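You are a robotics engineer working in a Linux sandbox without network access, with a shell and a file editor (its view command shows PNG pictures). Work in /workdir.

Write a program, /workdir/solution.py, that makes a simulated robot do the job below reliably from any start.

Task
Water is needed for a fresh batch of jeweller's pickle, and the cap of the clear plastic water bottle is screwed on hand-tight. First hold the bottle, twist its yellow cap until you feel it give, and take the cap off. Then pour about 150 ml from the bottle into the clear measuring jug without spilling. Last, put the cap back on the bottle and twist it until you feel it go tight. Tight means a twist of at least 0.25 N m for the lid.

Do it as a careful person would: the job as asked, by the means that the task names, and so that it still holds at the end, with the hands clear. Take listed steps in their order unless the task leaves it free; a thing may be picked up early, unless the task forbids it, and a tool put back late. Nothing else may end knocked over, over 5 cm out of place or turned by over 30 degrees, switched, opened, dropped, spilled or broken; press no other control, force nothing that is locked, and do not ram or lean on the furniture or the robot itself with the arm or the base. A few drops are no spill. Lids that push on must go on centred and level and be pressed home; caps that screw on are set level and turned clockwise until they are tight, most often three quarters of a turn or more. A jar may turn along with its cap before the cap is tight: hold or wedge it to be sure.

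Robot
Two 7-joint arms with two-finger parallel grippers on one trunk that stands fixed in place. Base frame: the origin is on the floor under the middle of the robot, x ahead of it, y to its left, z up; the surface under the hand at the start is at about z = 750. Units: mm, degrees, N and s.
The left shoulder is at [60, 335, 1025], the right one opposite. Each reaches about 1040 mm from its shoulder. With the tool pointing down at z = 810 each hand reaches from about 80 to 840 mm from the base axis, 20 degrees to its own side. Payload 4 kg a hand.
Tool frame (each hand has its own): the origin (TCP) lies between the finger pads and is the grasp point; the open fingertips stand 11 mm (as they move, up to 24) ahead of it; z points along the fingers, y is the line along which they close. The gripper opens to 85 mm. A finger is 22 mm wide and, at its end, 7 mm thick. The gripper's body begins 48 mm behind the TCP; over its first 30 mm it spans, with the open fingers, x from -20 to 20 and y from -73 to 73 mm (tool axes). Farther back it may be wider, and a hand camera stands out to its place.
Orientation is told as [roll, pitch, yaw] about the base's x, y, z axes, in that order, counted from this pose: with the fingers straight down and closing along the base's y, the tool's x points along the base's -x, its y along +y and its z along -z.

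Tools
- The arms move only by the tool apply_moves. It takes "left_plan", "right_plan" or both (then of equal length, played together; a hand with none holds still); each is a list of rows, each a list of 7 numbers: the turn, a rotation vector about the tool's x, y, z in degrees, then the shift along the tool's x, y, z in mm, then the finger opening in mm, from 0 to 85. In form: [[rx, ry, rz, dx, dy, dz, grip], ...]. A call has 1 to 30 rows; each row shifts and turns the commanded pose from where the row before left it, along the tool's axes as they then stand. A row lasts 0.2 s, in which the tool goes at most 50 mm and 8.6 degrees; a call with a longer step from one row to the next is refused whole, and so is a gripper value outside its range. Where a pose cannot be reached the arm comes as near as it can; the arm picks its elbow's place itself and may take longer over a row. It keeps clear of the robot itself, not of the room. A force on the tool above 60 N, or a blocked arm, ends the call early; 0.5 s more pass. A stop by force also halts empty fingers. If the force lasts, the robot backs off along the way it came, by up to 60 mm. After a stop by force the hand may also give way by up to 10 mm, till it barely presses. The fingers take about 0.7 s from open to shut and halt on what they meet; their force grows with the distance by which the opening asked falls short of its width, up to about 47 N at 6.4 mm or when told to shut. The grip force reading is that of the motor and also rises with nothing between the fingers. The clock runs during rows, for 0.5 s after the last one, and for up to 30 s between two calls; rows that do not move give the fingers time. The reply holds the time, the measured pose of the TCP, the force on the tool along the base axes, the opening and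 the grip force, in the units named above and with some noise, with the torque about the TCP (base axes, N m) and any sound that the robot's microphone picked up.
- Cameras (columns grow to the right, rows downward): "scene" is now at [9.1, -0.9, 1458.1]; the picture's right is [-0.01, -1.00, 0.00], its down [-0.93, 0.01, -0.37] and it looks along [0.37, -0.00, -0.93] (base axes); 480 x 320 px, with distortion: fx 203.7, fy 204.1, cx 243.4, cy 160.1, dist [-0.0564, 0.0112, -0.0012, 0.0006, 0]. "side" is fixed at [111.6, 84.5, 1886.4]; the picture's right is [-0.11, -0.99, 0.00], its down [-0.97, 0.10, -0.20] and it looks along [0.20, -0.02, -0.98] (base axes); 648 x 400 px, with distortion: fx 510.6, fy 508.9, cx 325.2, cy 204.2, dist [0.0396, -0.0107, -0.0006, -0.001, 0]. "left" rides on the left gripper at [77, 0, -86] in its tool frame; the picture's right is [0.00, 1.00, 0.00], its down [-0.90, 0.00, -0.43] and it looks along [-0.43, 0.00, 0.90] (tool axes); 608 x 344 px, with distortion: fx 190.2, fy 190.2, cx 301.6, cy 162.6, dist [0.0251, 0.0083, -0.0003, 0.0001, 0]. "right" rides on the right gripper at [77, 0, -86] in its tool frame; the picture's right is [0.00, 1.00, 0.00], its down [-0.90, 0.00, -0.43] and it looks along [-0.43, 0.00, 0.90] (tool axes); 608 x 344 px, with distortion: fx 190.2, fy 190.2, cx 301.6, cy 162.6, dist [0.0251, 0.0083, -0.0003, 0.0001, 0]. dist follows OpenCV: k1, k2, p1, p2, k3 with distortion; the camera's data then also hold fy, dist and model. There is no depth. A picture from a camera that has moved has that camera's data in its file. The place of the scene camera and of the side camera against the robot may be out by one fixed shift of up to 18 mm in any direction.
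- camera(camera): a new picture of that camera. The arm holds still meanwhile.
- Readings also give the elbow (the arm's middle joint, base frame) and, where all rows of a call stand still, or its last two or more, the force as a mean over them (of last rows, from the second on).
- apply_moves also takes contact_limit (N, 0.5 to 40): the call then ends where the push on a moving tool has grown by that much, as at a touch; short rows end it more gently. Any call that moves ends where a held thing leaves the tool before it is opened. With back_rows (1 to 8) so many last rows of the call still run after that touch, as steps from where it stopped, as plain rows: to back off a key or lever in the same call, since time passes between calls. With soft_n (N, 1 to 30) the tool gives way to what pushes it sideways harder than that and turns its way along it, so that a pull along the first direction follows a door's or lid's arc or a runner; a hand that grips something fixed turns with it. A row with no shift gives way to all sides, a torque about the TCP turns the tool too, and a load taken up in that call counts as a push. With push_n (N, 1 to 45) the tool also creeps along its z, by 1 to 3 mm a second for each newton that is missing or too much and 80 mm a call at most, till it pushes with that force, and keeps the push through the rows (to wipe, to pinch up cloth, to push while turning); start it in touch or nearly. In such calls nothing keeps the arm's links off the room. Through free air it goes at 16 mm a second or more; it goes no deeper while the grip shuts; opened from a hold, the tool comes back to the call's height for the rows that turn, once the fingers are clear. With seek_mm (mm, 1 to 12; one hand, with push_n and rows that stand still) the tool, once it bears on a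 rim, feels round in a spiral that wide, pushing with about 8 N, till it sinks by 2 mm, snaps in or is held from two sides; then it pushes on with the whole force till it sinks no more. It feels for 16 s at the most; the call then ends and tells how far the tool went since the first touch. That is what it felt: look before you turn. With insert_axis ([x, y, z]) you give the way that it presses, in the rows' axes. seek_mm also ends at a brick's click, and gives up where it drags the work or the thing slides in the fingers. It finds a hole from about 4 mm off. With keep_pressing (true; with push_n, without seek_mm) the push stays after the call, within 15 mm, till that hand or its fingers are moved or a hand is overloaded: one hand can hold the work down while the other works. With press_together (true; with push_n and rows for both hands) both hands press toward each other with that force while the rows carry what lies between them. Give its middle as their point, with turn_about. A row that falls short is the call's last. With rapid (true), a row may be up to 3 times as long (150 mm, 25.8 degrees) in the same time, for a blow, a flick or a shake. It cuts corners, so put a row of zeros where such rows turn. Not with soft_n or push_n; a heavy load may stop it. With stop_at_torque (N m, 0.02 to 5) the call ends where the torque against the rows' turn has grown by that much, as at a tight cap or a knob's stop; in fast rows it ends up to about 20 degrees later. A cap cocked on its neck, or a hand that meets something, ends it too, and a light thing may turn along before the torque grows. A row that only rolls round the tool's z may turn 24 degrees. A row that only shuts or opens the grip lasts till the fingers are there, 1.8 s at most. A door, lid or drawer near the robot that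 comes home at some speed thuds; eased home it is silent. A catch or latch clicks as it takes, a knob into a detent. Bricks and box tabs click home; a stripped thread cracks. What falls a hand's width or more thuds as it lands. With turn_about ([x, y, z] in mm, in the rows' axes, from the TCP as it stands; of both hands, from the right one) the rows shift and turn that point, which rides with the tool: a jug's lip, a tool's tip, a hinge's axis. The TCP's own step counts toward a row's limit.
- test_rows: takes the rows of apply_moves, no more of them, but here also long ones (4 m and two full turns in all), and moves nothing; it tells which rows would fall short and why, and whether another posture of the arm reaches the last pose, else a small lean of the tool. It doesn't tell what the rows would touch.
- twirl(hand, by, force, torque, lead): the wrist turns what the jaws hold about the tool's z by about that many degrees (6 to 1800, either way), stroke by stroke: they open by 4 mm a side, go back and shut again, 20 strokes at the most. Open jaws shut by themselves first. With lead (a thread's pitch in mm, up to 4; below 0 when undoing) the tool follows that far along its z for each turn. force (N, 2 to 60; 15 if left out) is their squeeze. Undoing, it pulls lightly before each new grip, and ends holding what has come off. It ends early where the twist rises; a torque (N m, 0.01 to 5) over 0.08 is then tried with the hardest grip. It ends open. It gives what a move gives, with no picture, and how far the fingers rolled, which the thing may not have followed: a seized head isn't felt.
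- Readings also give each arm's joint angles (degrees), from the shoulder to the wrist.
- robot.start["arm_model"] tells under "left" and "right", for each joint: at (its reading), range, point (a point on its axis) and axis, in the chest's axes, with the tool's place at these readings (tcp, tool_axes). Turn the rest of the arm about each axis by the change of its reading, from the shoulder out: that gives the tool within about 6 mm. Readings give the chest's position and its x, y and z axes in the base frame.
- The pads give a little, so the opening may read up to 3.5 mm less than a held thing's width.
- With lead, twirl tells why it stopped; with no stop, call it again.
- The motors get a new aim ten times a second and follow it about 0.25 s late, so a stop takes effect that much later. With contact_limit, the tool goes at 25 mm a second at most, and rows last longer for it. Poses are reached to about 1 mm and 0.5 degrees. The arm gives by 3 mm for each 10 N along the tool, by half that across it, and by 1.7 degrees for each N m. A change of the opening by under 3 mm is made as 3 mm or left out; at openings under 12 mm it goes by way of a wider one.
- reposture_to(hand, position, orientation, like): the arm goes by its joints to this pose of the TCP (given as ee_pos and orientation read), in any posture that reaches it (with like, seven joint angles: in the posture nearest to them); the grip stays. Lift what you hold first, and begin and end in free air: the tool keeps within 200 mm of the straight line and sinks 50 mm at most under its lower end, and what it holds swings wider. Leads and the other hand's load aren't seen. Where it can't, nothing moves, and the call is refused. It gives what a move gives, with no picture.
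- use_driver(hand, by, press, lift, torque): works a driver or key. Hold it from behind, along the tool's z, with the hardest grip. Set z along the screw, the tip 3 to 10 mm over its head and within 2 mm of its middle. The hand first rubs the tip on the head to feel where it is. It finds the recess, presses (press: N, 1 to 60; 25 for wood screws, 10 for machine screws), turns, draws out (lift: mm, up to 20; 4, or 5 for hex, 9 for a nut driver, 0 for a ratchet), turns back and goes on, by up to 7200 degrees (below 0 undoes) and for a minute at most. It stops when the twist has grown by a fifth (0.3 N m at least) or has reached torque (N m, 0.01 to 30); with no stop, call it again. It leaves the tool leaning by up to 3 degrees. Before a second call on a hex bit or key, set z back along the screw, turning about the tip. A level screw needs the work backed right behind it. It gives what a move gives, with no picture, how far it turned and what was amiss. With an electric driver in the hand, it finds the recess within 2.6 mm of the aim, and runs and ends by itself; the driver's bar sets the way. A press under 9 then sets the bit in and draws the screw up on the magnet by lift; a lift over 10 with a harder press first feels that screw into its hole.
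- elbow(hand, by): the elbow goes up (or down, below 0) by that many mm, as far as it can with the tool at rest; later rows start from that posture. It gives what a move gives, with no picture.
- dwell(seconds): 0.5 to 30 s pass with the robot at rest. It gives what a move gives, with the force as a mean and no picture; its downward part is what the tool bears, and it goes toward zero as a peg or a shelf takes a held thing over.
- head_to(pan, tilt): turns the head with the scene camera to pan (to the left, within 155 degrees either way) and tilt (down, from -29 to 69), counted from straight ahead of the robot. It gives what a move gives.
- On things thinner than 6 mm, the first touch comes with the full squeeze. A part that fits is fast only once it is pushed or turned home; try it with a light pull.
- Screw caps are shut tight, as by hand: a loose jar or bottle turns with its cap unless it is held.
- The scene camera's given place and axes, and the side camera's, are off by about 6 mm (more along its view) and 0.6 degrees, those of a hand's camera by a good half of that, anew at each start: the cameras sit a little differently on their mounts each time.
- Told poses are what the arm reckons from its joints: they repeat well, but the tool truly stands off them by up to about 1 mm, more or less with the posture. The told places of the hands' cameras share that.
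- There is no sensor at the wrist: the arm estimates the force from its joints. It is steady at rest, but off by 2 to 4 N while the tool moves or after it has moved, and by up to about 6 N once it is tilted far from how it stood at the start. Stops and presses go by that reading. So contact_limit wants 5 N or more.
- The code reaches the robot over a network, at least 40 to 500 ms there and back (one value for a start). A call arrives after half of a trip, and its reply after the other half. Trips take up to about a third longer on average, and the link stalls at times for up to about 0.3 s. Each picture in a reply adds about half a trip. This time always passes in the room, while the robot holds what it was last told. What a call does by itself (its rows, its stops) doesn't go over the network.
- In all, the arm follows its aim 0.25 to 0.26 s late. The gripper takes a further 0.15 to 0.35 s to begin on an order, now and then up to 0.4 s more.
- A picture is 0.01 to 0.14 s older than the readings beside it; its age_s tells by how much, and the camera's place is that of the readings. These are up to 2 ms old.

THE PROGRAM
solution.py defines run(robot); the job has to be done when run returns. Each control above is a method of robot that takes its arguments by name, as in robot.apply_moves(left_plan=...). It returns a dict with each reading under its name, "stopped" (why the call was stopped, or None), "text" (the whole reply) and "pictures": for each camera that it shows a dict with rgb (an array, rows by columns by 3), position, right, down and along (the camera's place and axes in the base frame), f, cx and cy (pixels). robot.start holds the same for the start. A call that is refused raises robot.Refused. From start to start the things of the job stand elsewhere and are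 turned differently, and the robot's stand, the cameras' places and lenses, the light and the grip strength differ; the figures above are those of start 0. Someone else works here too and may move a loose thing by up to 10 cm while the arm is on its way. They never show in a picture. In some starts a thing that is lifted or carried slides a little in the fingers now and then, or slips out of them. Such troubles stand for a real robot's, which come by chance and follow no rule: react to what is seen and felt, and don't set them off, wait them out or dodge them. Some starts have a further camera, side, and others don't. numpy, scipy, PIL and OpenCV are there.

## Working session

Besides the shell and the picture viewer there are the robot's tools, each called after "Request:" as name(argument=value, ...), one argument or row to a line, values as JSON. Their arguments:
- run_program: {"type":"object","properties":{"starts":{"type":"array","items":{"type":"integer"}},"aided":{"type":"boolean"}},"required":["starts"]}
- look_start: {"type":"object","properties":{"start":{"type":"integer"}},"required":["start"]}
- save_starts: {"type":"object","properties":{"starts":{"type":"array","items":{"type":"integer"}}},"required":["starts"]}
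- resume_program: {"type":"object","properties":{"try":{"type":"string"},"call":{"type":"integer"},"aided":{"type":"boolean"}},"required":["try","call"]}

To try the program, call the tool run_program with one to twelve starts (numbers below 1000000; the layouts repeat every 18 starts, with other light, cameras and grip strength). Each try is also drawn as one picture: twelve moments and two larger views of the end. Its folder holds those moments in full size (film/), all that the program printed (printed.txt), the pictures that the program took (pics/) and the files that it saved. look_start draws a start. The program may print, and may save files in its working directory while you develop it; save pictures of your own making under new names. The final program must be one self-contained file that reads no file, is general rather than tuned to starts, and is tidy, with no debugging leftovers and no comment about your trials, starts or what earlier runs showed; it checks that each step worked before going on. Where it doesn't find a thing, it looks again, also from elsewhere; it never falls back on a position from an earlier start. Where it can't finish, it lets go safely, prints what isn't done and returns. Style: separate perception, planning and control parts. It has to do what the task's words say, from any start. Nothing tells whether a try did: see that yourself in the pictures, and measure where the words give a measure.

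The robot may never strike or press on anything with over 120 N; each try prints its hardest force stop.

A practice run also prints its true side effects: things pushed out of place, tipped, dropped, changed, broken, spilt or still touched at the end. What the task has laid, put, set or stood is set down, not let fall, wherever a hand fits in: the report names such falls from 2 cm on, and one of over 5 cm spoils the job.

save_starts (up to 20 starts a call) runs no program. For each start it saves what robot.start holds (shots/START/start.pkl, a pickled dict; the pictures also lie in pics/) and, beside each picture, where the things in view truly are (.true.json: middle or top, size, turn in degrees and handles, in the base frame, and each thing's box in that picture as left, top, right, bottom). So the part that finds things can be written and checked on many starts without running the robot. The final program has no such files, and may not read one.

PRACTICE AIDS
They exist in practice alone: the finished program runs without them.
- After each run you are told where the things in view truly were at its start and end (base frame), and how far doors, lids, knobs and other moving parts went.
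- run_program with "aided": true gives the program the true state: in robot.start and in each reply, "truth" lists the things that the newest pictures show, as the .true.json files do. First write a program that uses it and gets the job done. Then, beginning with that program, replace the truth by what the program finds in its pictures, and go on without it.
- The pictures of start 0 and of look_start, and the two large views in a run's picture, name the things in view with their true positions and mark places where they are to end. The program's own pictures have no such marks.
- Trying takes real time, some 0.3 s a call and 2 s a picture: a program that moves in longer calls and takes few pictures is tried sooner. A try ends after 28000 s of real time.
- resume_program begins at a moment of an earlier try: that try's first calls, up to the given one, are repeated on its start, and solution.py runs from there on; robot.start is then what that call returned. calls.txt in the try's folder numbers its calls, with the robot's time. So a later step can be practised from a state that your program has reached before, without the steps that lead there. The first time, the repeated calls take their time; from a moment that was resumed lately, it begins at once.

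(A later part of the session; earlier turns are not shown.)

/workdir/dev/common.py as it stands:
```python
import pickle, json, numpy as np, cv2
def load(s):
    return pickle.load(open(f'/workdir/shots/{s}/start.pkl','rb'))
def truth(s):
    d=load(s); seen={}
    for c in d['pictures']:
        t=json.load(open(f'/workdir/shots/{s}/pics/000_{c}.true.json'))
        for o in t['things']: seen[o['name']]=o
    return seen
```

View /workdir/dev/m0.png

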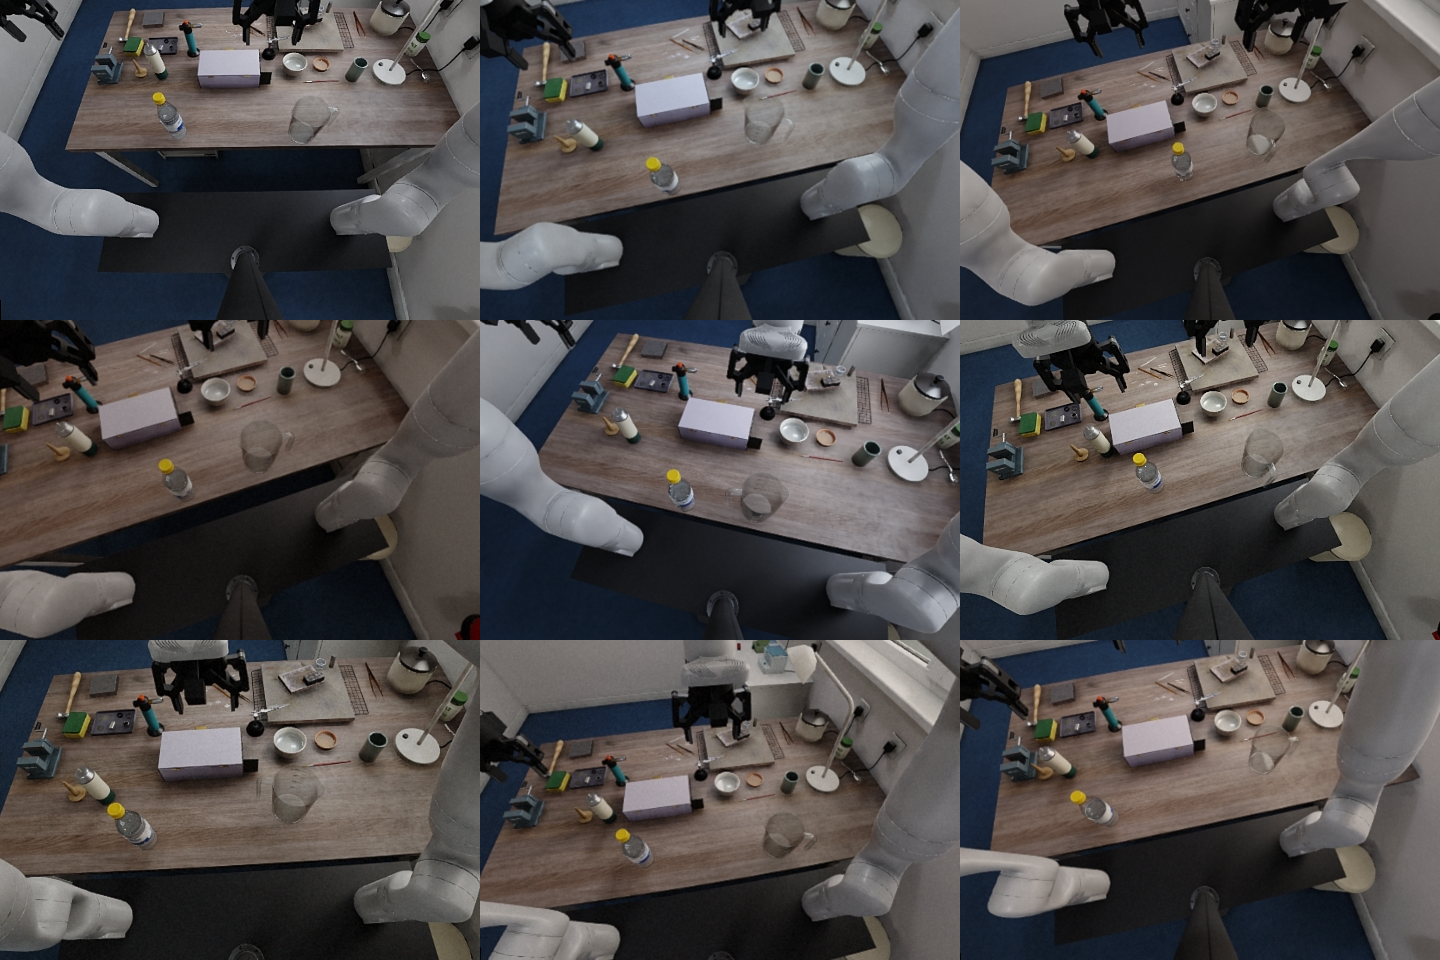

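View /workdir/dev/m1.png

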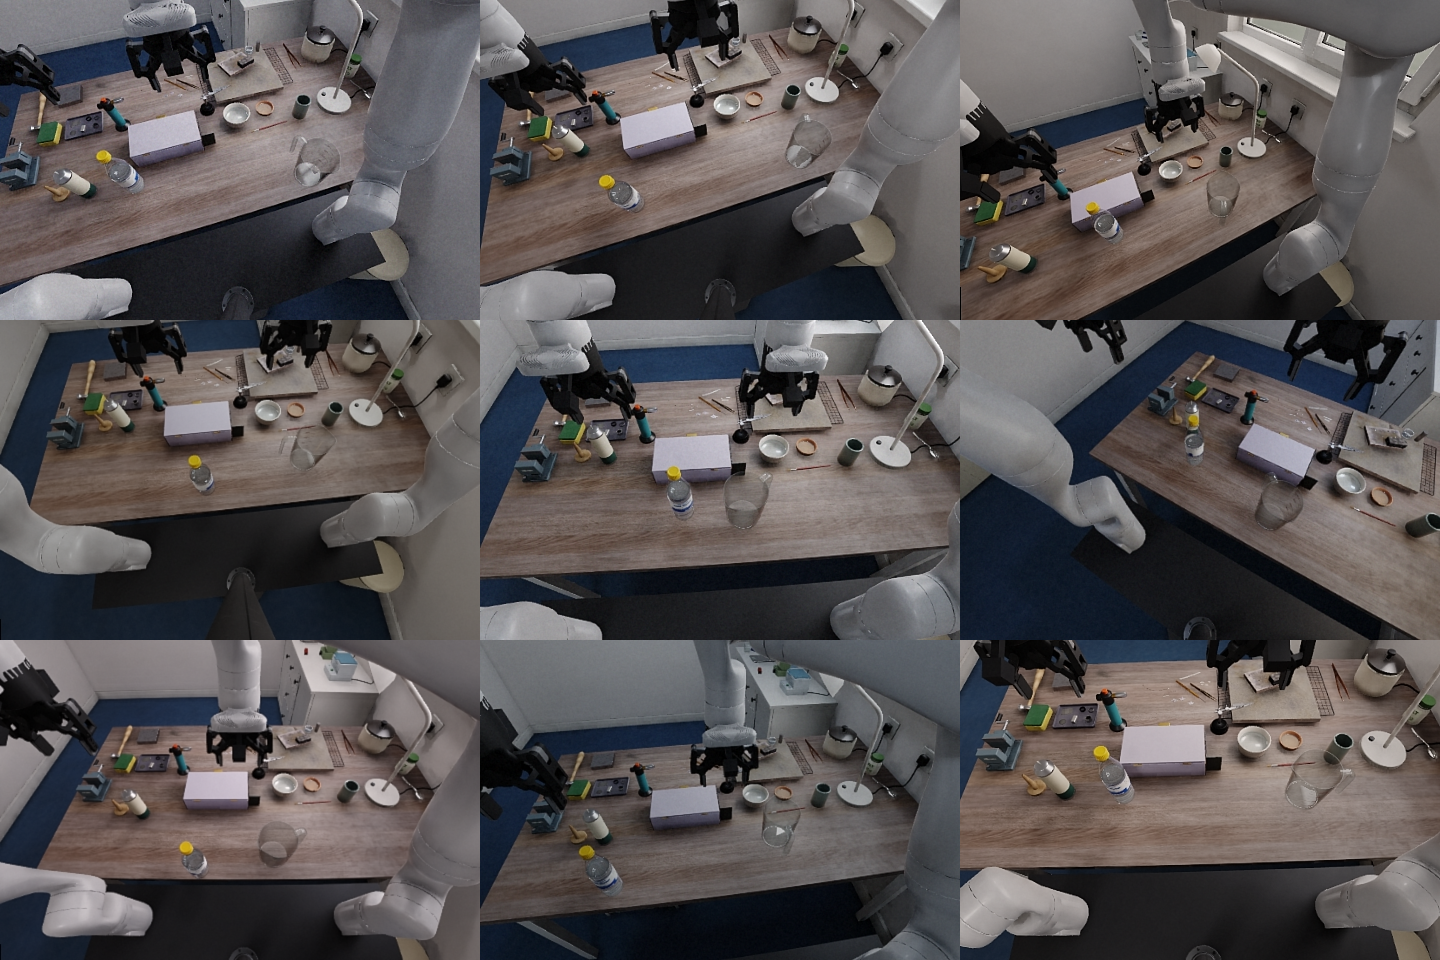

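```bash
cd /workdir/dev; python3 -c "
from common import *
def proj(p,X):
    d=np.array(X)-p['position']; x=d@p['right']/(d@p['along']); y=d@p['down']/(d@p['along'])
    k=p['dist']; r2=x*x+y*y; g=1+k[0]*r2+k[1]*r2*r2
    return p['cx']+p['f']*x*g, p['cy']+p['fy']*y*g
rows=[]
for s in [0,1,3,6,8,12,14,16]:
    d=load(s); t=truth(s); row=[]
    for c in ['scene','side','right']:
        p=d['pictures'][c]
        u,v=proj(p,t['measuring jug']['centre'])
        im=cv2.getRectSubPix(p['rgb'],(110,110),(float(u),float(v)))
        row.append(cv2.resize(im,(330,330),interpolation=cv2.INTER_CUBIC))
    rows.append(np.vstack(row))
cv2.imwrite('m0.png',np.hstack(rows[:4])[...,::-1])
cv2.imwrite('m1.png',np.hstack(rows[4:])[...,::-1])
for s in range(18):
    d=load(s)
    print(s,[(c,p['rgb'].shape[:2],p['f'],list(np.round(p['dist'][:2],3))) for c,p in d['pictures'].items() if c in ('left','scene')], d['pictures']['side']['position'])
"
```

```text
0 [('scene', (320, 480), 203.7, [np.float64(-0.056), np.float64(0.011)]), ('left', (344, 608), 190.2, [np.float64(0.025), np.float64(0.008)])] [ 111.6   84.5 1886.4]
1 [('scene', (320, 480), 221.5, [np.float64(-0.056), np.float64(0.011)]), ('left', (344, 608), 190.2, [np.float64(0.025), np.float64(0.008)])] [ -22.2  196.2 1788.7]
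2 [('scene', (320, 480), 198.3, [np.float64(-0.056), np.float64(0.011)]), ('left', (344, 608), 190.2, [np.float64(0.025), np.float64(0.008)])] [   4.9 -130.  1757.1]
3 [('scene', (320, 480), 231.3, [np.float64(-0.056), np.float64(0.011)]), ('left', (344, 608), 190.2, [np.float64(0.025), np.float64(0.008)])] [  20.8  105.2 1735.4]
4 [('scene', (320, 480), 224.8, [np.float64(-0.056), np.float64(0.011)]), ('left', (344, 608), 190.2, [np.float64(0.025), np.float64(0.008)])] [ 100.8  313.1 1838.7]
5 [('scene', (320, 480), 215.0, [np.float64(-0.056), np.float64(0.011)]), ('left', (344, 608), 190.2, [np.float64(0.025), np.float64(0.008)])] [ 130.7  132.  1724.5]
6 [('scene', (320, 480), 269.5, [np.float64(-0.056), np.float64(0.011)]), ('left', (344, 608), 190.2, [np.float64(0.025), np.float64(0.008)])] [ 307.3  -13.4 2189.1]
7 [('scene', (320, 480), 208.1, [np.float64(-0.056), np.float64(0.011)]), ('left', (344, 608), 190.2, [np.float64(0.025), np.float64(0.008)])] [  91.2  173.8 1864.3]
8 [('scene', (320, 480), 209.3, [np.float64(-0.056), np.float64(0.011)]), ('left', (344, 608), 190.2, [np.float64(0.025), np.float64(0.008)])] [ -31.3  135.8 1837.5]
9 [('scene', (320, 480), 217.8, [np.float64(-0.056), np.float64(0.011)]), ('left', (344, 608), 190.2, [np.float64(0.025), np.float64(0.008)])] [ 464.3 -229.5 2185.1]
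10 [('scene', (320, 480), 217.5, [np.float64(-0.056), np.float64(0.011)]), ('left', (344, 608), 190.2, [np.float64(0.025), np.float64(0.008)])] [  98.7  118.8 1837.7]
11 [('scene', (320, 480), 200.2, [np.float64(-0.056), np.float64(0.011)]), ('left', (344, 608), 190.2, [np.float64(0.025), np.float64(0.008)])] [ 660.7  196.9 1634.8]
12 [('scene', (320, 480), 204.6, [np.float64(-0.056), np.float64(0.011)]), ('left', (344, 608), 190.2, [np.float64(0.025), np.float64(0.008)])] [2.0000e+00 1.6990e+02 2.0961e+03]
13 [('scene', (320, 480), 263.1, [np.float64(-0.056), np.float64(0.011)]), ('left', (344, 608), 190.2, [np.float64(0.025), np.float64(0.008)])] [ 142.2  138.9 1731.3]
14 [('scene', (320, 480), 223.9, [np.float64(-0.056), np.float64(0.011)]), ('left', (344, 608), 190.2, [np.float64(0.025), np.float64(0.008)])] [ -10.   189.5 1777.5]
15 [('scene', (320, 480), 205.7, [np.float64(-0.056), np.float64(0.011)]), ('left', (344, 608), 190.2, [np.float64(0.025), np.float64(0.008)])] [  95.1  306.4 1777.9]
16 [('scene', (320, 480), 244.8, [np.float64(-0.056), np.float64(0.011)]), ('left', (344, 608), 190.2, [np.float64(0.025), np.float64(0.008)])] [ 505.9 -115.5 1857.9]
17 [('scene', (320, 480), 268.5, [np.float64(-0.056), np.float64(0.011)]), ('left', (344, 608), 190.2, [np.float64(0.025), np.float64(0.008)])] [ 158.8 -455.7 2135. ]
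```

View /workdir/dev/m0.png

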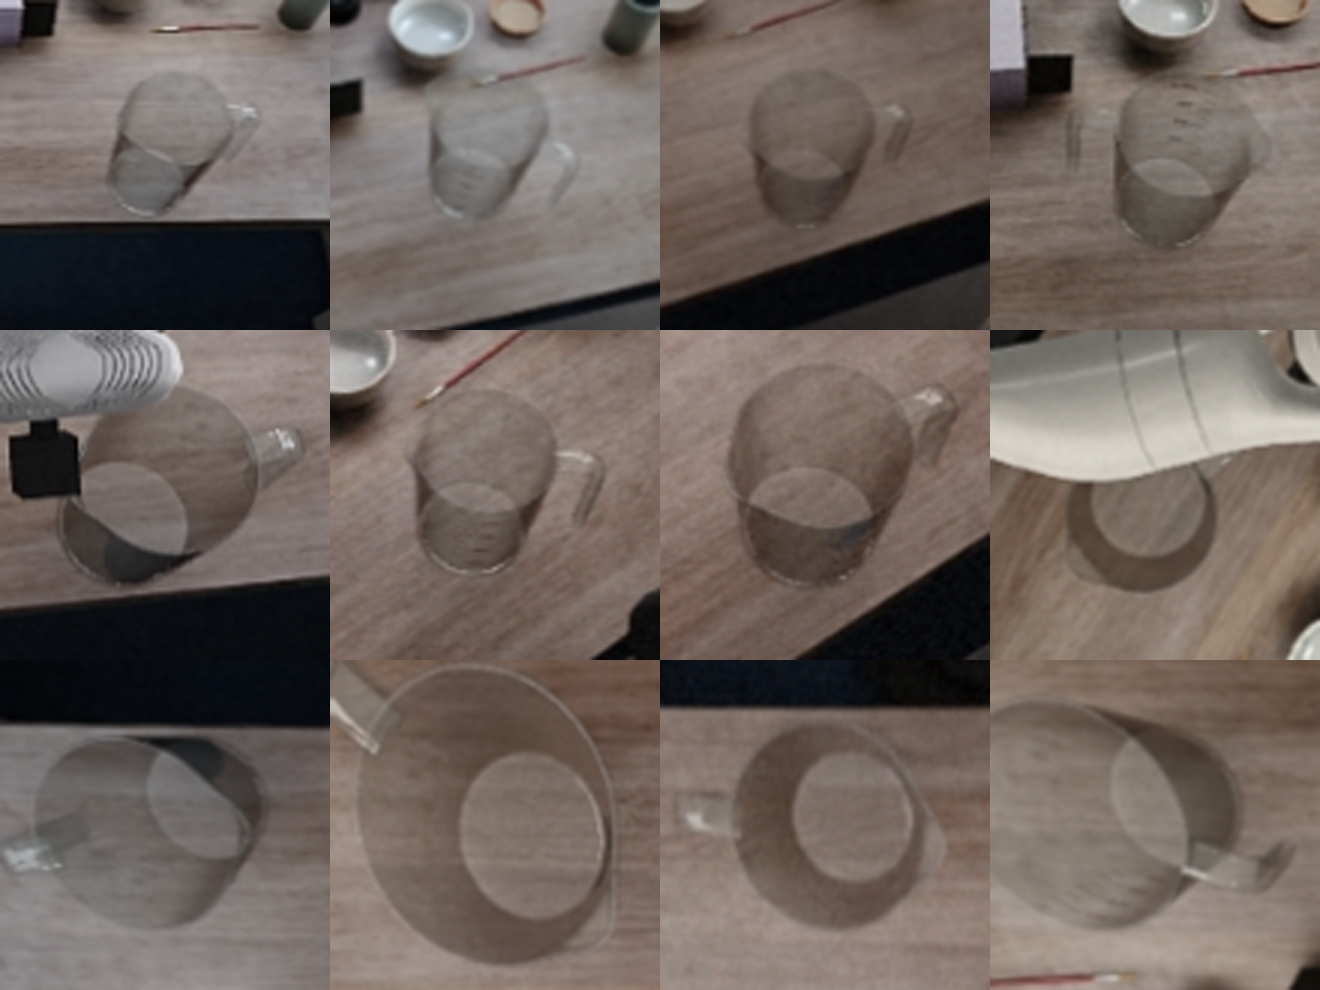

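```bash
cd /workdir/dev; cat > kin.py <<'E'
import numpy as np
from scipy.spatial.transform import Rotation as Rot
from common import *
def rod(a,t):
    K=np.array([[0,-a[2],a[1]],[a[2],0,-a[0]],[-a[1],a[0],0]])
    return np.eye(3)+np.sin(t)*K+(1-np.cos(t))*K@K
class Arm:
    def __init__(s,start,h):
        m=start['arm_model'][h]; c=np.array(start['chest position'])
        s.at=np.array(m['at']); s.rng=np.array(m['range']); s.pt=np.array(m['point'])+c
        s.ax=np.array(m['axis']); s.ax/=np.linalg.norm(s.ax,axis=1)[:,None]
        s.tcp=np.array(m['tcp'])+c; s.R0=np.array(m['tool_axes']).T
    def fk(s,q):
        R=np.eye(3); t=np.zeros(3); P=[];A=[]
        for i in range(7):
            P.append(R@s.pt[i]+t); A.append(R@s.ax[i])
            Ri=rod(s.ax[i],np.radians(q[i]-s.at[i]))
            t=t+R@(s.pt[i]-Ri@s.pt[i]); R=R@Ri
        return R@s.tcp+t, R@s.R0, np.array(P), np.array(A)
if __name__=='__main__':
    d=load(0)
    for h in ('left','right'):
        a=Arm(d,h); p,R,P,A=a.fk(np.zeros(7)); print(h); print(np.round(p,1)); print(np.round(R,2)); print(np.round(np.hstack([P,A]),2))
    for s in range(18):
        d=load(s); print(s,d['left_joint angles'],d['right_joint angles'])
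E
python3 kin.py
```

```text
left
[  60.   328.7 2069.4]
[[-1.  0.  0.]
 [-0. -1.  0.]
 [ 0.  0.  1.]]
[[ 6.00000e+01  3.30000e+02  8.96400e+02  0.00000e+00  0.00000e+00
  -1.00000e+00]
 [ 6.00500e+01  3.35400e+02  1.02480e+03  0.00000e+00  1.00000e+00
   0.00000e+00]
 [ 5.99800e+01  3.41790e+02  1.23518e+03 -0.00000e+00  0.00000e+00
   1.00000e+00]
 [ 5.99800e+01  3.35400e+02  1.44557e+03 -0.00000e+00  1.00000e+00
   0.00000e+00]
 [ 6.00400e+01  3.28990e+02  1.65403e+03  0.00000e+00 -0.00000e+00
   1.00000e+00]
 [ 6.00300e+01  3.28790e+02  1.75993e+03 -0.00000e+00  1.00000e+00
   0.00000e+00]
 [ 6.00300e+01  3.28640e+02  1.92733e+03  0.00000e+00  0.00000e+00
   1.00000e+00]]
right
[  59.9 -328.8 2069.5]
[[-1.  0.  0.]
 [-0. -1. -0.]
 [ 0. -0.  1.]]
[[ 6.00000e+01 -3.30000e+02  8.96400e+02  0.00000e+00  0.00000e+00
   1.00000e+00]
 [ 6.00100e+01 -3.35360e+02  1.02480e+03  0.00000e+00  1.00000e+00
   0.00000e+00]
 [ 6.00200e+01 -3.41700e+02  1.23514e+03 -0.00000e+00  0.00000e+00
  -1.00000e+00]
 [ 5.99500e+01 -3.35370e+02  1.44558e+03  0.00000e+00  1.00000e+00
   0.00000e+00]
 [ 6.00100e+01 -3.28950e+02  1.65404e+03 -0.00000e+00  0.00000e+00
  -1.00000e+00]
 [ 5.99500e+01 -3.28820e+02  1.75999e+03  0.00000e+00  1.00000e+00
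   0.00000e+00]
 [ 5.99700e+01 -3.28730e+02  1.92749e+03 -0.00000e+00  0.00000e+00
  -1.00000e+00]]
0 [0.6, 10.6, 25.1, 77.9, -4.4, 92.5, -156.1] [36.5, 14.4, -6.5, 69.0, 1.6, 96.7, 137.4]
1 [-19.6, 6.3, -39.2, 82.5, 4.0, 92.6, 160.7] [-0.7, 16.1, -34.8, 79.5, 9.2, 87.2, 146.5]
2 [32.3, 25.7, -5.7, 50.4, 2.7, 103.9, 143.2] [91.8, -12.8, 50.6, 78.6, 10.5, 109.3, 141.6]
3 [30.6, 2.5, -0.5, 79.1, 0.1, 98.4, 148.8] [31.2, 6.1, -3.5, 75.9, 0.4, 98.0, 145.4]
4 [2.2, 7.5, 33.6, 80.4, -4.2, 93.3, -149.1] [47.5, 21.4, 0.2, 68.8, -0.1, 89.8, 132.7]
5 [37.8, 9.6, 0.4, 78.9, -0.1, 91.5, 142.6] [28.8, 2.6, -2.1, 76.1, 0.1, 101.4, 149.2]
6 [-90.1, -20.4, -42.0, 81.2, -14.8, 113.4, -136.2] [52.3, 24.2, 4.6, 59.8, -1.9, 95.9, 131.6]
7 [106.2, -34.5, 70.2, 90.4, 32.8, 100.6, 147.0] [40.0, 15.1, -1.9, 62.9, 0.5, 101.9, 138.3]
8 [109.6, -29.2, 62.0, 89.6, 26.3, 103.6, 135.8] [45.0, 23.7, -1.6, 41.7, 0.7, 114.5, 133.7]
9 [-12.2, 3.1, -26.3, 80.4, 1.4, 96.7, 166.1] [45.1, 18.4, 0.7, 65.0, -0.3, 96.6, 135.6]
10 [-3.3, 10.0, -27.8, 85.7, 4.7, 85.5, 155.5] [35.8, 9.7, -1.8, 71.7, 0.3, 98.6, 142.5]
11 [26.9, 4.8, -6.5, 74.1, 0.5, 101.2, 146.7] [-5.9, 15.6, -40.6, 75.9, 10.0, 92.0, 146.7]
12 [6.3, 17.4, -28.9, 77.0, 8.3, 87.7, 145.5] [-8.0, 16.5, -43.4, 80.6, 11.3, 87.2, 145.2]
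13 [-6.7, 11.8, -34.8, 79.5, 6.7, 90.7, 152.4] [2.4, 17.8, -34.1, 77.4, 9.9, 87.8, 144.4]
14 [-54.3, -5.4, -22.5, 84.1, -2.1, 100.8, -148.5] [48.5, 27.9, 0.1, 34.4, -0.1, 117.4, 131.6]
15 [78.5, -19.1, 52.0, 85.0, 15.6, 106.3, 156.4] [48.8, 20.5, 3.2, 70.1, -1.1, 89.4, 134.3]
16 [62.9, -9.3, 32.0, 78.8, 5.2, 109.1, 150.5] [21.5, 23.8, -20.1, 66.8, 8.0, 90.6, 140.0]
17 [-47.2, 24.1, -92.6, 83.8, 24.3, 96.7, 137.4] [34.1, 10.4, -4.8, 72.7, 1.0, 97.0, 141.2]
```

```bash
cd /workdir/dev; cat > srs.py <<'E'
import numpy as np
from common import *
L1,L2,L3=420.8,314.3,309.5
def Rz(a): c,s=np.cos(a),np.sin(a); return np.array([[c,-s,0],[s,c,0],[0,0,1]])
def Ry(a): c,s=np.cos(a),np.sin(a); return np.array([[c,0,s],[0,1,0],[-s,0,c]])
def Rx(a): c,s=np.cos(a),np.sin(a); return np.array([[1,0,0],[0,c,-s],[0,s,c]])
def wrap(a): return (a+180)%360-180
def side_R(az,pitch=0,roll=0):
    a=np.radians(az); p=np.radians(pitch)
    z=np.array([np.cos(a)*np.cos(p),np.sin(a)*np.cos(p),-np.sin(p)])
    x=np.array([np.cos(a)*np.sin(p),np.sin(a)*np.sin(p),np.cos(p)])
    return np.column_stack([x,np.cross(z,x),z])@Rz(np.radians(roll))
def ik(h,p,R,sw):
    sg=1 if h=='left' else -1
    S=np.array([60,sg*332,1025.]); W=p-L3*R[:,2]; v=W-S; d=np.linalg.norm(v)
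    c=(d*d-L1*L1-L2*L2)/(2*L1*L2)
    if abs(c)>1: return None
    q4=np.arccos(c); u=v/d
    a=(L1*L1-L2*L2+d*d)/(2*d); r=np.sqrt(max(L1*L1-a*a,0))
    up=np.array([0,0,1.])-u[2]*u; up/=np.linalg.norm(up); sd=np.cross(u,up)
    E=S+a*u+r*(np.cos(np.radians(sw))*up+np.sin(np.radians(sw))*sd)
    e=(E-S)/L1; f=(W-E)/L2
    a1=np.arctan2(e[1],e[0]); a2=np.arccos(e[2])
    R2=Rz(a1)@Ry(a2); g=R2.T@f; a3=np.arctan2(g[1],g[0])
    R4=R2@Rz(a3)@Ry(q4); M=R4.T@R@Rz(np.pi)
    a6=np.arccos(M[2,2]); a5=np.arctan2(M[1,2],M[0,2]); a7=np.arctan2(M[2,1],-M[2,0])
    q=np.degrees([-sg*a1,a2,sg*a3,q4,sg*a5,a6,sg*a7])
    q2=q.copy(); q2[4]=wrap(q[4]+180); q2[5]=-q[5]; q2[6]=wrap(q[6]+180)
    return q,q2,E,W
if __name__=='__main__':
    for s in range(18):
        t=truth(s); b=np.array(t['water bottle']['centre']); 
        for h in ('left','right'):
            out=''
            for az in range(-135,136,15):
                p=np.array([b[0],b[1],840]); R=side_R(az,10)
                best=None
                for sw in range(-70,71,10):
                    r=ik(h,p,R,sw)
                    if r is None: continue
                    q=r[0]
                    m=min(145-q[3],117-abs(q[5]),126-q[1])
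                    if r[2][2]<900: continue
                    if best is None or m>best: best=m
                out+='    .' if best is None or best<0 else '%5d'%best
            print('%2d %s (%3d,%4d)'%(s,h[0],b[0],b[1]),out)
    print(' '*15,''.join('%5d'%a for a in range(-135,136,15)))
E
python3 srs.py
```

```text
 0 l (392, 246)    21   35   44   32   20    7    .    .    .    .    .    6   19   31   44   36   22    9    .
 0 r (392, 246)     .    .    .    .    .    .    .    .   40   50   53   39   29   26   29   38   52   50   40
 1 l (216, 108)    27   17    6    .    .    .    .    .    .   10   21   31   41   32   21   12    6    2    3
 1 r (216, 108)     .    .    .    .    .    .    9   30   45   45   30   16    4    .    .    0   11   24   39
 2 l (286, -17)    45   30   17    3    .    .    .    .   11   25   39   46   33   15    .    .    .    .    .
 2 r (286, -17)     .    .    .    .    7   22   38   46   33   19    6    .    .    .    .    3   16   29   43
 3 l (274,  76)    39   26   14    2    .    .    .    .    .   10   23   35   45   31   18    6    .    .    .
 3 r (274,  76)     .    .    .    .    .    2   21   39   50   36   22    8    .    .    .    5   17   31   46
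 4 l (215, 186)    28   20   11    2    .    .    .    .    .    0    9   18   26   34   34   26   19   14   13
 4 r (215, 186)     .    .    .    .    .    .    .   14   37   48   44   29   16    7    4    9   19   32   48
 5 l (294,  76)    43   30   17    5    .    .    .    .    .    9   22   34   46   33   18    6    .    .    .
 5 r (294,  76)     .    .    .    .    .    2   23   41   50   35   21    8    .    .    .    8   21   35   50
 6 l (263, 261)    36   33   25   17    8    .    .    .    .    .    .    4   13   22   30   38   30   23   17
 6 r (263, 261)     .    .    .    .    .    .    .    .   30   45   53   41   28   21   19   24   35   49   50
 7 l (292, 209)    39   34   24   14    3    .    .    .    .    .    1   11   22   32   41   31   20   12    6
 7 r (292, 209)     .    .    .    .    .    .    .   16   40   51   46   31   19   13   13   20   32   47   51
 8 l (265, 263)    35   34   26   17    8    .    .    .    .    .    .    3   12   21   30   38   31   23   17
 8 r (265, 263)     .    .    .    .    .    .    .    .   30   45   53   42   29   21   19   24   35   50   50
 9 l (384, 240)    23   37   42   30   18    6    .    .    .    .    .    7   19   32   44   35   21    9    .
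 9 r (384, 240)     .    .    .    .    .    .    .    .   40   50   51   37   28   24   27   36   50   50   41
10 l (281, 185)    41   31   21   10    .    .    .    .    .    .    5   15   26   36   37   26   17    9    5
10 r (281, 185)     .    .    .    .    .    .    .   21   42   52   41   27   15    9    9   16   28   42   52
11 l (433, 112)    28   45   44   29   15    3    .    .    .    3   16   30   45   43   27    9    .    .    .
11 r (433, 112)     .    .    .    .    .    .   22   41   52   42   28   17   11   12   20   32   48   49   37
12 l (266,  90)    37   25   13    1    .    .    .    .    .    8   21   32   44   33   20    9    0    .    .
12 r (266,  90)     .    .    .    .    .    .   18   37   50   39   24   11    0    .    .    5   17   31   46
13 l (398,  84)    36   49   36   22    9    .    .    .    .    7   20   34   48   39   22    5    .    .    .
13 r (398,  84)     .    .    .    .    .    1   27   44   52   36   22   11    4    5   13   25   39   52   42
14 l (421, 310)     9   22   38   44   31   18    5    .    .    .    .    .   11   24   37   45   30   16    3
14 r (421, 310)     .    .    .    .    .    .    .    .    .   45   53   52   42   39   42   51   54   46   28
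15 l (212, 148)    27   17    8    .    .    .    .    .    .    5   15   24   33   38   28   19   13    9    8
15 r (212, 148)     .    .    .    .    .    .    .   22   41   50   37   23   10    1    .    4   14   28   43
16 l (396, 290)    15   28   42   38   25   13    0    .    .    .    .    0   12   25   37   43   29   16    4
16 r (396, 290)     .    .    .    .    .    .    .    .   31   47   54   47   37   33   36   45   55   49   37
17 l (392, 223)    23   38   42   30   17    5    .    .    .    .    .   10   23   35   46   32   18    5    .
17 r (392, 223)     .    .    .    .    .    .    .   17   42   51   48   34   25   22   26   36   50   50   41
                 -135 -120 -105  -90  -75  -60  -45  -30  -15    0   15   30   45   60   75   90  105  120  135
```

```bash
cd /workdir/dev; cat > explib.py <<'E'
import numpy as np, cv2, time, pickle
from scipy.spatial.transform import Rotation as Rot
L1,L2,L3=420.8,314.3,309.5
R0=np.diag([-1.,1,-1])
def Rz(a): a=np.radians(a); c,s=np.cos(a),np.sin(a); return np.array([[c,-s,0],[s,c,0],[0,0,1]])
def Ry(a): a=np.radians(a); c,s=np.cos(a),np.sin(a); return np.array([[c,0,s],[0,1,0],[-s,0,c]])
def Rx(a): a=np.radians(a); c,s=np.cos(a),np.sin(a); return np.array([[1,0,0],[0,c,-s],[0,s,c]])
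def wrap(a): return (a+180)%360-180
def from_rpy(o): return Rz(o[2])@Ry(o[1])@Rx(o[0])@R0
def to_rpy(R): return Rot.from_matrix(R@R0).as_euler('xyz',degrees=True).tolist()
def side_R(az,pitch=0,roll=0):
    a=np.radians(az); p=np.radians(pitch)
    z=np.array([np.cos(a)*np.cos(p),np.sin(a)*np.cos(p),-np.sin(p)])
    x=np.array([np.cos(a)*np.sin(p),np.sin(a)*np.sin(p),np.cos(p)])
    return np.column_stack([x,np.cross(z,x),z])@Rz(roll)
def ik(h,p,R,sw):
    sg=1 if h=='left' else -1
    S=np.array([60,sg*332,1025.]); W=p-L3*R[:,2]; v=W-S; d=np.linalg.norm(v)
    c=(d*d-L1*L1-L2*L2)/(2*L1*L2)
    if abs(c)>1: return None
    q4=np.degrees(np.arccos(c)); u=v/d
    a=(L1*L1-L2*L2+d*d)/(2*d); r=np.sqrt(max(L1*L1-a*a,0))
    up=np.array([0,0,1.])-u[2]*u; up/=np.linalg.norm(up); sd=np.cross(u,up)
    E=S+a*u+r*(np.cos(np.radians(sw))*up+np.sin(np.radians(sw))*sd)
    e=(E-S)/L1; f=(W-E)/L2
    a1=np.degrees(np.arctan2(e[1],e[0])); a2=np.degrees(np.arccos(e[2]))
    R2=Rz(a1)@Ry(a2); g=R2.T@f; a3=np.degrees(np.arctan2(g[1],g[0]))
    R4=R2@Rz(a3)@Ry(q4); M=R4.T@R@Rz(180)
    a6=np.degrees(np.arccos(M[2,2])); a5=np.degrees(np.arctan2(M[1,2],M[0,2])); a7=np.degrees(np.arctan2(M[2,1],-M[2,0]))
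    return np.array([-sg*a1,a2,sg*a3,q4,sg*a5,a6,sg*a7])
class Ctl:
    def __init__(s,robot):
        s.r=robot; s.s=dict(robot.start); s.grip={h:(85. if s.s[h+'_grip_force']<10 else 0.) for h in('left','right')}; s.n=0; s.truth={}
        s.upd(robot.start,'start')
    def upd(s,rep,tag,h=None):
        s.s.update(rep); s.n+=1
        for o in rep.get('truth',[]) or []: s.truth[o['name']]=o
        if h: print(s.n-1,tag,'t=%.1f'%rep['clock'],'stop',rep.get('stopped'),'p',rep[h+'_ee_pos'],'o',rep[h+'_orientation'],'F',rep[h+'_contact_force'],'M',rep[h+'_moment'],'w',rep[h+'_width'],rep[h+'_grip_force'],'q',rep[h+'_joint angles'],list(rep.get('pictures',{})))
        return rep
    def pose(s,h): return np.array(s.s[h+'_ee_pos'],float),from_rpy(s.s[h+'_orientation'])
    def rows(s,h,rows,tag='rows',**kw):
        s.grip[h]=rows[-1][6]
        return s.upd(s.r.apply_moves(**{h+'_plan':[[float(x) for x in r] for r in rows]},**kw),tag,h)
    def move(s,h,p=None,R=None,v=35,w=6,tag='move',still=0,**kw):
        p0,R0_=s.pose(h); p=p0 if p is None else np.array(p,float); R=R0_ if R is None else R
        rv=Rot.from_matrix(R0_.T@R).as_rotvec(degrees=True)
        n=max(1,int(np.ceil(max(np.linalg.norm(p-p0)/v,np.linalg.norm(rv)/w))))
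        rows=[]; Rc=R0_
        for i in range(n):
            rows.append([*(rv/n),*(Rc.T@(p-p0)/n),s.grip[h]]); Rc=Rc@Rot.from_rotvec(rv/n,degrees=True).as_matrix()
        rows+=[[0]*6+[s.grip[h]]]*still
        for i in range(0,len(rows),30):
            rep=s.rows(h,rows[i:i+30],tag,**kw)
            if rep['stopped']: break
        return rep
    def jaw(s,h,g,**kw): return s.rows(h,[[0]*6+[g]],'jaw',**kw)
    def cam(s,c): return s.upd(s.r.camera(camera=c),'cam')['pictures'][c]
    def dwell(s,h,t=1): return s.upd(s.r.dwell(seconds=t),'dwell',h)
    def repost(s,h,p,R,sw=0):
        q=ik(h,np.array(p,float),R,sw); print('like',np.round(q))
        return s.upd(s.r.reposture_to(hand=h,position=[float(x) for x in p],orientation=to_rpy(R),like=q.tolist()),'repost',h)
E
cat > e1.py <<'E'
def run(robot):
    c=Ctl(robot)
    b=np.array(c.truth['water bottle']['centre']); 
    R=side_R(-100,15); g=np.array([b[0],b[1],845.]); back=np.array([R[0,2],R[1,2],0]); back/=np.linalg.norm(back)
    rep=c.repost('left',g-110*back+[0,0,220],R); print(rep['text'])
    rep=c.move('left',g-110*back,R); print(rep['text'])
    rep=c.r.camera(camera='left'); print(rep.keys()); print(rep['text'])
    c.move('left',g-55*back,R,v=15); c.cam('left')
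    c.move('left',g,R,v=15); c.cam('left')
    c.dwell('left')
    c.jaw('left',0); c.cam('left')
    c.dwell('left')
    c.move('left',g+[0,0,20],R,v=5,still=3)
    c.dwell('left'); c.dwell('left',3)
    c.move('left',g+[0,0,10],R,v=5,still=3)
    c.dwell('left');
    c.move('left',g,R,v=5,still=3)
    c.dwell('left')
    Rd=R0
    c.move('right',[b[0],b[1],1060],Rd); c.cam('right')
    c.move('right',[b[0],b[1],1000],Rd); c.cam('right'); c.cam('scene')
    c.move('right',[b[0],b[1],968],Rd,v=10); c.cam('right'); c.cam('left')
E
cat explib.py e1.py > ../solution.py
```

```text
(no output)
```

Request:
run_program(
  starts=[3],
  aided=true,
)

```text
start 3: the program ran to its end; ended at 37 s after 26 calls; force stops 0; side effects: water is still touched; picture: runs/002_start3/film.png
truly, at the start (base frame, mm): water bottle middle [274.0, 76.0, 856.0], turned -170.0 degrees; measuring jug middle [306.0, -196.0, 822.0], turned -98.0 degrees; lid middle [274.0, 76.0, 960.0], turned -170.0 degrees; lilac case lid middle [572.0, 153.0, 822.0], turned to -0.0 degrees (shut 0.0, open 105.0); butane can middle [530.0, 353.0, 833.0], turned 90.0 degrees
truly, at the end (base frame, mm): water bottle middle [274.0, 75.0, 857.0], turned -170.0 degrees; measuring jug middle [306.0, -196.0, 822.0], turned -98.0 degrees; lid middle [275.0, 75.0, 960.0], turned -170.0 degrees; steel heat shield middle [589.0, 5.0, 785.0], turned 90.0 degrees; lilac case lid middle [572.0, 153.0, 822.0], turned to -0.0 degrees (shut 0.0, open 105.0); lilac case middle [572.0, 153.0, 784.0], turned 90.0 degrees; butane can middle [530.0, 353.0, 833.0], turned 90.0 degrees; quench bowl middle [605.0, -125.0, 773.0], turned 90.0 degrees; flux brush middle [534.0, -239.0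, 753.0], turned 94.0 degrees; third hand swivel middle [690.0, -21.0, 818.0], turned to 0.0 degrees (shut -80.0, open 80.0); third hand stand middle [690.0, -22.0, 781.0], turned 90.0 degrees
truly, parts that move: lilac case lid turns from 0 (shut) to 105 (open) degrees: -0 at the start, -0 to -0 on the way, -0 at the end; torch igniter button slides from 0 (shut) to 5 (open) mm: -0 at the start, -0 to -0 on the way, -0 at the end; third hand swivel turns from -80 (shut) to 80 (open) degrees: 0 at the start, 0 to 0 on the way, 0 at the end
 85.2 0.1 q [-41.8, 67.1, -29.1, 132.6, -52.5, 44.0, 175.5] []
5 move t=8.9 stop None p [274.0, 75.3, 844.5] o [-0.5, 75.0, 79.5] F [-0.4, 0.2, 2.1] M [0.07, -0.02, -0.02] w 85.2 0.1 q [-42.7, 77.3, -44.7, 136.0, -58.2, 24.8, 176.1] []
7 dwell t=10.8 stop None p [274.2, 75.6, 844.6] o [-0.6, 75.0, 79.5] F [-0.4, 0.2, 2.1] M [0.07, -0.01, -0.02] w 85.2 0.0 q [-42.8, 77.3, -44.7, 136.0, -58.2, 24.8, 176.1] []
8 jaw t=12.9 stop None p [274.1, 75.8, 844.9] o [-0.5, 75.0, 79.6] F [-0.1, -0.1, 2.9] M [0.17, -0.01, -0.04] w 58.8 42.1 q [-42.9, 77.3, -44.7, 136.0, -58.2, 24.8, 176.1] []
10 dwell t=14.8 stop None p [274.1, 75.8, 844.9] o [-0.6, 75.0, 79.5] F [0.0, -0.1, 2.8] M [0.16, -0.01, -0.04] w 58.8 42.7 q [-42.9, 77.3, -44.7, 136.1, -58.2, 24.8, 176.1] []
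11 move t=17.1 stop None p [274.5, 75.6, 865.1] o [-0.6, 74.9, 79.5] F [0.0, -0.2, -2.6] M [-0.16, 0.03, -0.24] w 58.8 42.7 q [-45.8, 77.0, -50.9, 137.0, -51.6, 21.4, 166.0] []
12 dwell t=18.8 stop None p [274.5, 75.6, 865.0] o [-0.6, 74.9, 79.5] F [0.0, -0.1, -2.6] M [-0.16, 0.04, -0.24] w 58.8 42.0 q [-45.8, 77.0, -50.9, 137.0, -51.6, 21.3, 166.0] []
13 dwell t=22.4 stop None p [274.5, 75.6, 865.0] o [-0.6, 74.9, 79.5] F [0.0, -0.2, -2.5] M [-0.15, 0.03, -0.25] w 58.8 41.7 q [-45.8, 77.0, -50.9, 137.0, -51.6, 21.4, 166.0] []
14 move t=24.3 stop None p [273.5, 76.4, 855.5] o [0.7, 75.0, 80.4] F [-0.5, -1.4, -1.2] M [0.09, -0.11, 0.1] w 58.8 41.9 q [-47.0, 80.4, -52.1, 136.3, -44.1, 19.0, 159.6] []
15 dwell t=25.9 stop None p [273.5, 76.4, 855.5] o [0.7, 75.0, 80.4] F [-0.5, -1.3, -1.3] M [0.07, -0.1, 0.1] w 58.8 42.5 q [-47.0, 80.4, -52.1, 136.3, -44.1, 19.0, 159.6] []
16 move t=27.8 stop None p [274.7, 75.7, 845.0] o [0.4, 75.0, 80.2] F [-0.1, -1.6, -1.0] M [-0.1, -0.05, -0.01] w 58.8 41.8 q [-48.0, 83.8, -53.2, 135.5, -36.1, 16.6, 152.9] []
17 dwell t=29.5 stop None p [274.7, 75.7, 845.0] o [0.4, 75.0, 80.1] F [-0.1, -1.7, -0.5] M [-0.1, -0.07, -0.01] w 58.8 41.6 q [-48.1, 83.8, -53.2, 135.5, -36.1, 16.6, 153.0] []
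18 move t=32.5 stop None p [273.9, 76.0, 1059.6] o [0.0, 0.0, 0.1] F [-0.6, 0.5, 0.8] M [0.12, -0.27, 0.25] w 85.2 0.0 q [52.5, 21.5, -14.4, 78.0, 5.3, 81.2, 113.3] []
20 move t=33.8 stop None p [273.8, 75.3, 1001.3] o [0.0, 0.0, 0.1] F [0.3, 1.0, -0.6] M [0.23, 0.16, 0.2] w 85.2 0.1 q [53.6, 23.3, -12.5, 86.2, 5.2, 71.2, 113.3] []
23 move t=36.5 stop None p [274.6, 76.9, 967.5] o [0.0, 0.0, 0.1] F [0.9, 0.8, 0.9] M [0.12, 0.08, 0.04] w 85.2 0.1 q [53.5, 25.2, -12.7, 89.7, 5.9, 65.7, 112.7] []
```

```bash
cd /workdir/runs/002_start3; ls . pics; head -c 3500 printed.txt; cat calls.txt | head -8 | cut -c1-200; cd /workdir/dev; cat > mont.py <<'E'
import sys, cv2, numpy as np
# usage: mont.py out cols scale files...
out,cols,sc=sys.argv[1],int(sys.argv[2]),float(sys.argv[3]); ims=[]
for f in sys.argv[4:]:
    im=cv2.imread(f); im=cv2.resize(im,None,fx=sc,fy=sc,interpolation=cv2.INTER_CUBIC if sc>1 else cv2.INTER_AREA)
    m=np.percentile(im,99); im=np.clip((im/max(m,60))**0.8*240,0,255).astype(np.uint8)
    cv2.putText(im,'/'.join(f.split('/')[-3::2]),(4,14),0,0.45,(0,255,255),1); ims.append(im)
H=max(i.shape[0] for i in ims); W=max(i.shape[1] for i in ims)
ims=[np.pad(i,((0,H-i.shape[0]),(0,W-i.shape[1]),(0,0))) for i in ims]
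while len(ims)%cols: ims.append(np.zeros_like(ims[0]))
cv2.imwrite(out,np.vstack([np.hstack(ims[i:i+cols]) for i in range(0,len(ims),cols)]))
E
python3 mont.py m0.png 2 1.2 ../runs/002_start3/pics/*_left.png
```

```text
.:
calls.txt
film
film.png
pics
printed.txt
solution.py

pics:
000_left.json
000_left.png
000_right.json
000_right.png
000_scene.json
000_scene.png
000_side.json
000_side.png
004_left.json
004_left.png
006_left.json
006_left.png
008_left.json
008_left.png
012_left.json
012_left.png
025_right.json
025_right.png
028_right.json
028_right.png
029_scene.json
029_scene.png
031_right.json
031_right.png
032_left.json
032_left.png
like [-27.  22.   0. 127. -50.  95. 156.]
1 repost t=3.4 stop None p [293.6, 184.3, 1065.1] o [-0.5, 74.9, 79.5] F [0.5, -1.1, 1.1] M [-0.07, 0.01, -0.18] w 85.2 0.1 q [-28.0, 22.2, -0.3, 126.7, -50.0, 94.7, 155.8] []
clock: 3.4
left_ee_pos: [293.6, 184.3, 1065.1]
left_orientation: [-0.5, 74.9, 79.5]
left_contact_force: [0.5, -1.1, 1.1]
left_moment: [-0.07, 0.01, -0.18]
left_width: 85.2
left_grip_force: 0.1
left_joint angles: [-28.0, 22.2, -0.3, 126.7, -50.0, 94.7, 155.8]
left_elbow: [197.9, 409.0, 1414.1]
right_ee_pos: [353.2, -129.2, 1177.5]
right_orientation: [0.0, 0.0, 0.1]
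right_contact_force: [0.7, 0.7, -0.2]
right_moment: [-0.09, 0.06, 0.17]
right_width: 85.2
right_grip_force: 0.0
right_joint angles: [31.2, 6.1, -3.5, 75.9, 0.4, 98.0, 145.4]
right_elbow: [101.2, -312.0, 1442.9]
chest position: [0.1, 0.1, 1024.8]
chest axes: [[1.0, 0.0, 0.0], [0.0, 1.0, 0.0], [0.0, 0.0, 1.0]]
head pan, tilt: [-19.0, 68.8]
2 move t=5.5 stop None p [292.1, 184.4, 844.5] o [-0.6, 75.2, 79.3] F [-0.1, -1.5, 1.9] M [-0.05, -0.08, 0.0] w 85.2 0.1 q [-41.3, 62.5, -17.5, 127.5, -46.3, 58.0, 175.5] []
clock: 5.5
left_ee_pos: [292.1, 184.4, 844.5]
left_orientation: [-0.6, 75.2, 79.3]
left_contact_force: [-0.1, -1.5, 1.9]
left_moment: [-0.05, -0.08, 0.0]
left_width: 85.2
left_grip_force: 0.1
left_joint angles: [-41.3, 62.5, -17.5, 127.5, -46.3, 58.0, 175.5]
left_elbow: [335.9, 580.1, 1221.0]
right_ee_pos: [353.2, -129.1, 1177.5]
right_orientation: [0.0, 0.0, 0.1]
right_contact_force: [0.8, 0.5, 0.2]
right_moment: [0.05, 0.21, 0.17]
right_width: 85.2
right_grip_force: 0.0
right_joint angles: [31.2, 6.1, -3.5, 75.9, 0.4, 98.0, 145.5]
right_elbow: [101.2, -312.0, 1442.9]
left joints allow a turn about the tool's z of: [120.0, -360.0]
chest position: [0.1, 0.2, 1024.8]
chest axes: [[1.0, 0.0, 0.0], [0.0, 1.0, -0.0001], [0.0, 0.0001, 1.0]]
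head pan, tilt: [-19.0, 68.8]
dict_keys(['stopped', 'text', 'taken', 'truth', 'pictures'])
taken
3 move t=7.2 stop None p [283.5, 130.4, 845.0] o [1.6, 75.0, 81.8] F [0.5, -1.0, 1.7] M [0.12, 0.16, -0.26] w 85.2 0.1 q [-41.8, 67.1, -29.1, 132.6, -52.5, 44.0, 175.5] []
5 move t=8.9 stop None p [274.0, 75.3, 844.5] o [-0.5, 75.0, 79.5] F [-0.4, 0.2, 2.1] M [0.07, -0.02, -0.02] w 85.2 0.1 q [-42.7, 77.3, -44.7, 136.0, -58.2, 24.8, 176.1] []
7 dwell t=10.8 stop None p [274.2, 75.6, 844.6] o [-0.6, 75.0, 79.5] F [-0.4, 0.2, 2.1] M [0.07, -0.01, -0.02] w 85.2 0.0 q [-42.8, 77.3, -44.7, 136.0, -58.2, 24.8, 176.1] []
8 jaw t=12.9 stop None p [274.1, 75.8, 844.9] o [-0.5, 75.0, 79.6] F [-0.1, -0.1, 2.9] M [0.17, -0.01, -0.04] w 58.8 42.1 q [-42.9, 77.3, -44.7, 136.0, -58.2, 24.8, 176.1] []
10 dwell t=14.8 stop None p [274.1, 75.8, 844.9] o [-0.6, 75.0, 79.5] F [0.0, -0.1, 2.8] M [0.16, -0.01, -0.04] w 58.8 42.7 q [-42.9, 77.3, -44.7, 136.1, -58.2, 24.8, 176.1] []
11 move t=17.1 stop None p [274.5, 75.6, 865.1] o [-0.6, 74.9, 79.5] F [0.0, -0.2, -2.6] M [-0.16, 0.03, -0.24] w 58.8 42.7 q [-45.8, 77.0, -50.9, 137.0, -51.6, 21.4, 166.0] []
12 dwell t=18.8 stop None p [274.5, 75.6, 865.0] o [-0.6, 74.9, 79.5] F [0.0, -0.1, -2.6] M [-0.16, 0.04, -0.24] w 58.8 42.0 q [-45.8, 77.0, -50.9, 137.0, -51.6, 21.3, 166.0] []
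13 dwell t=22.4 stop None p [274.5, 75.6, 865.0] o [-0.6, 74.9, 79.5] F [0.0, -0.2, -2.5] M [-0.15, 0.03, -0.25] w 58.8 41.7 q [-45.8, 77.0, -50.9, 137.0, -51.6, 21.4, 166.0] []
14 move t=24.3 stop None p [273.5, 76.4, 855.5] o [0.7, 75.0, 80.4] F [-0.5, -1.4, -1.2] M [0.09, -0.11, 0.1] w 58.8 41.9 q [-47.0, 80.4, -52.1, 136.3, -1 3.4 s reposture_to
2 5.5 s apply_moves
3 5.6 s camera
4 7.2 s apply_moves
5 7.3 s camera
6 8.9 s apply_moves
7 9.1 s camera
8 10.8 s dwell
```

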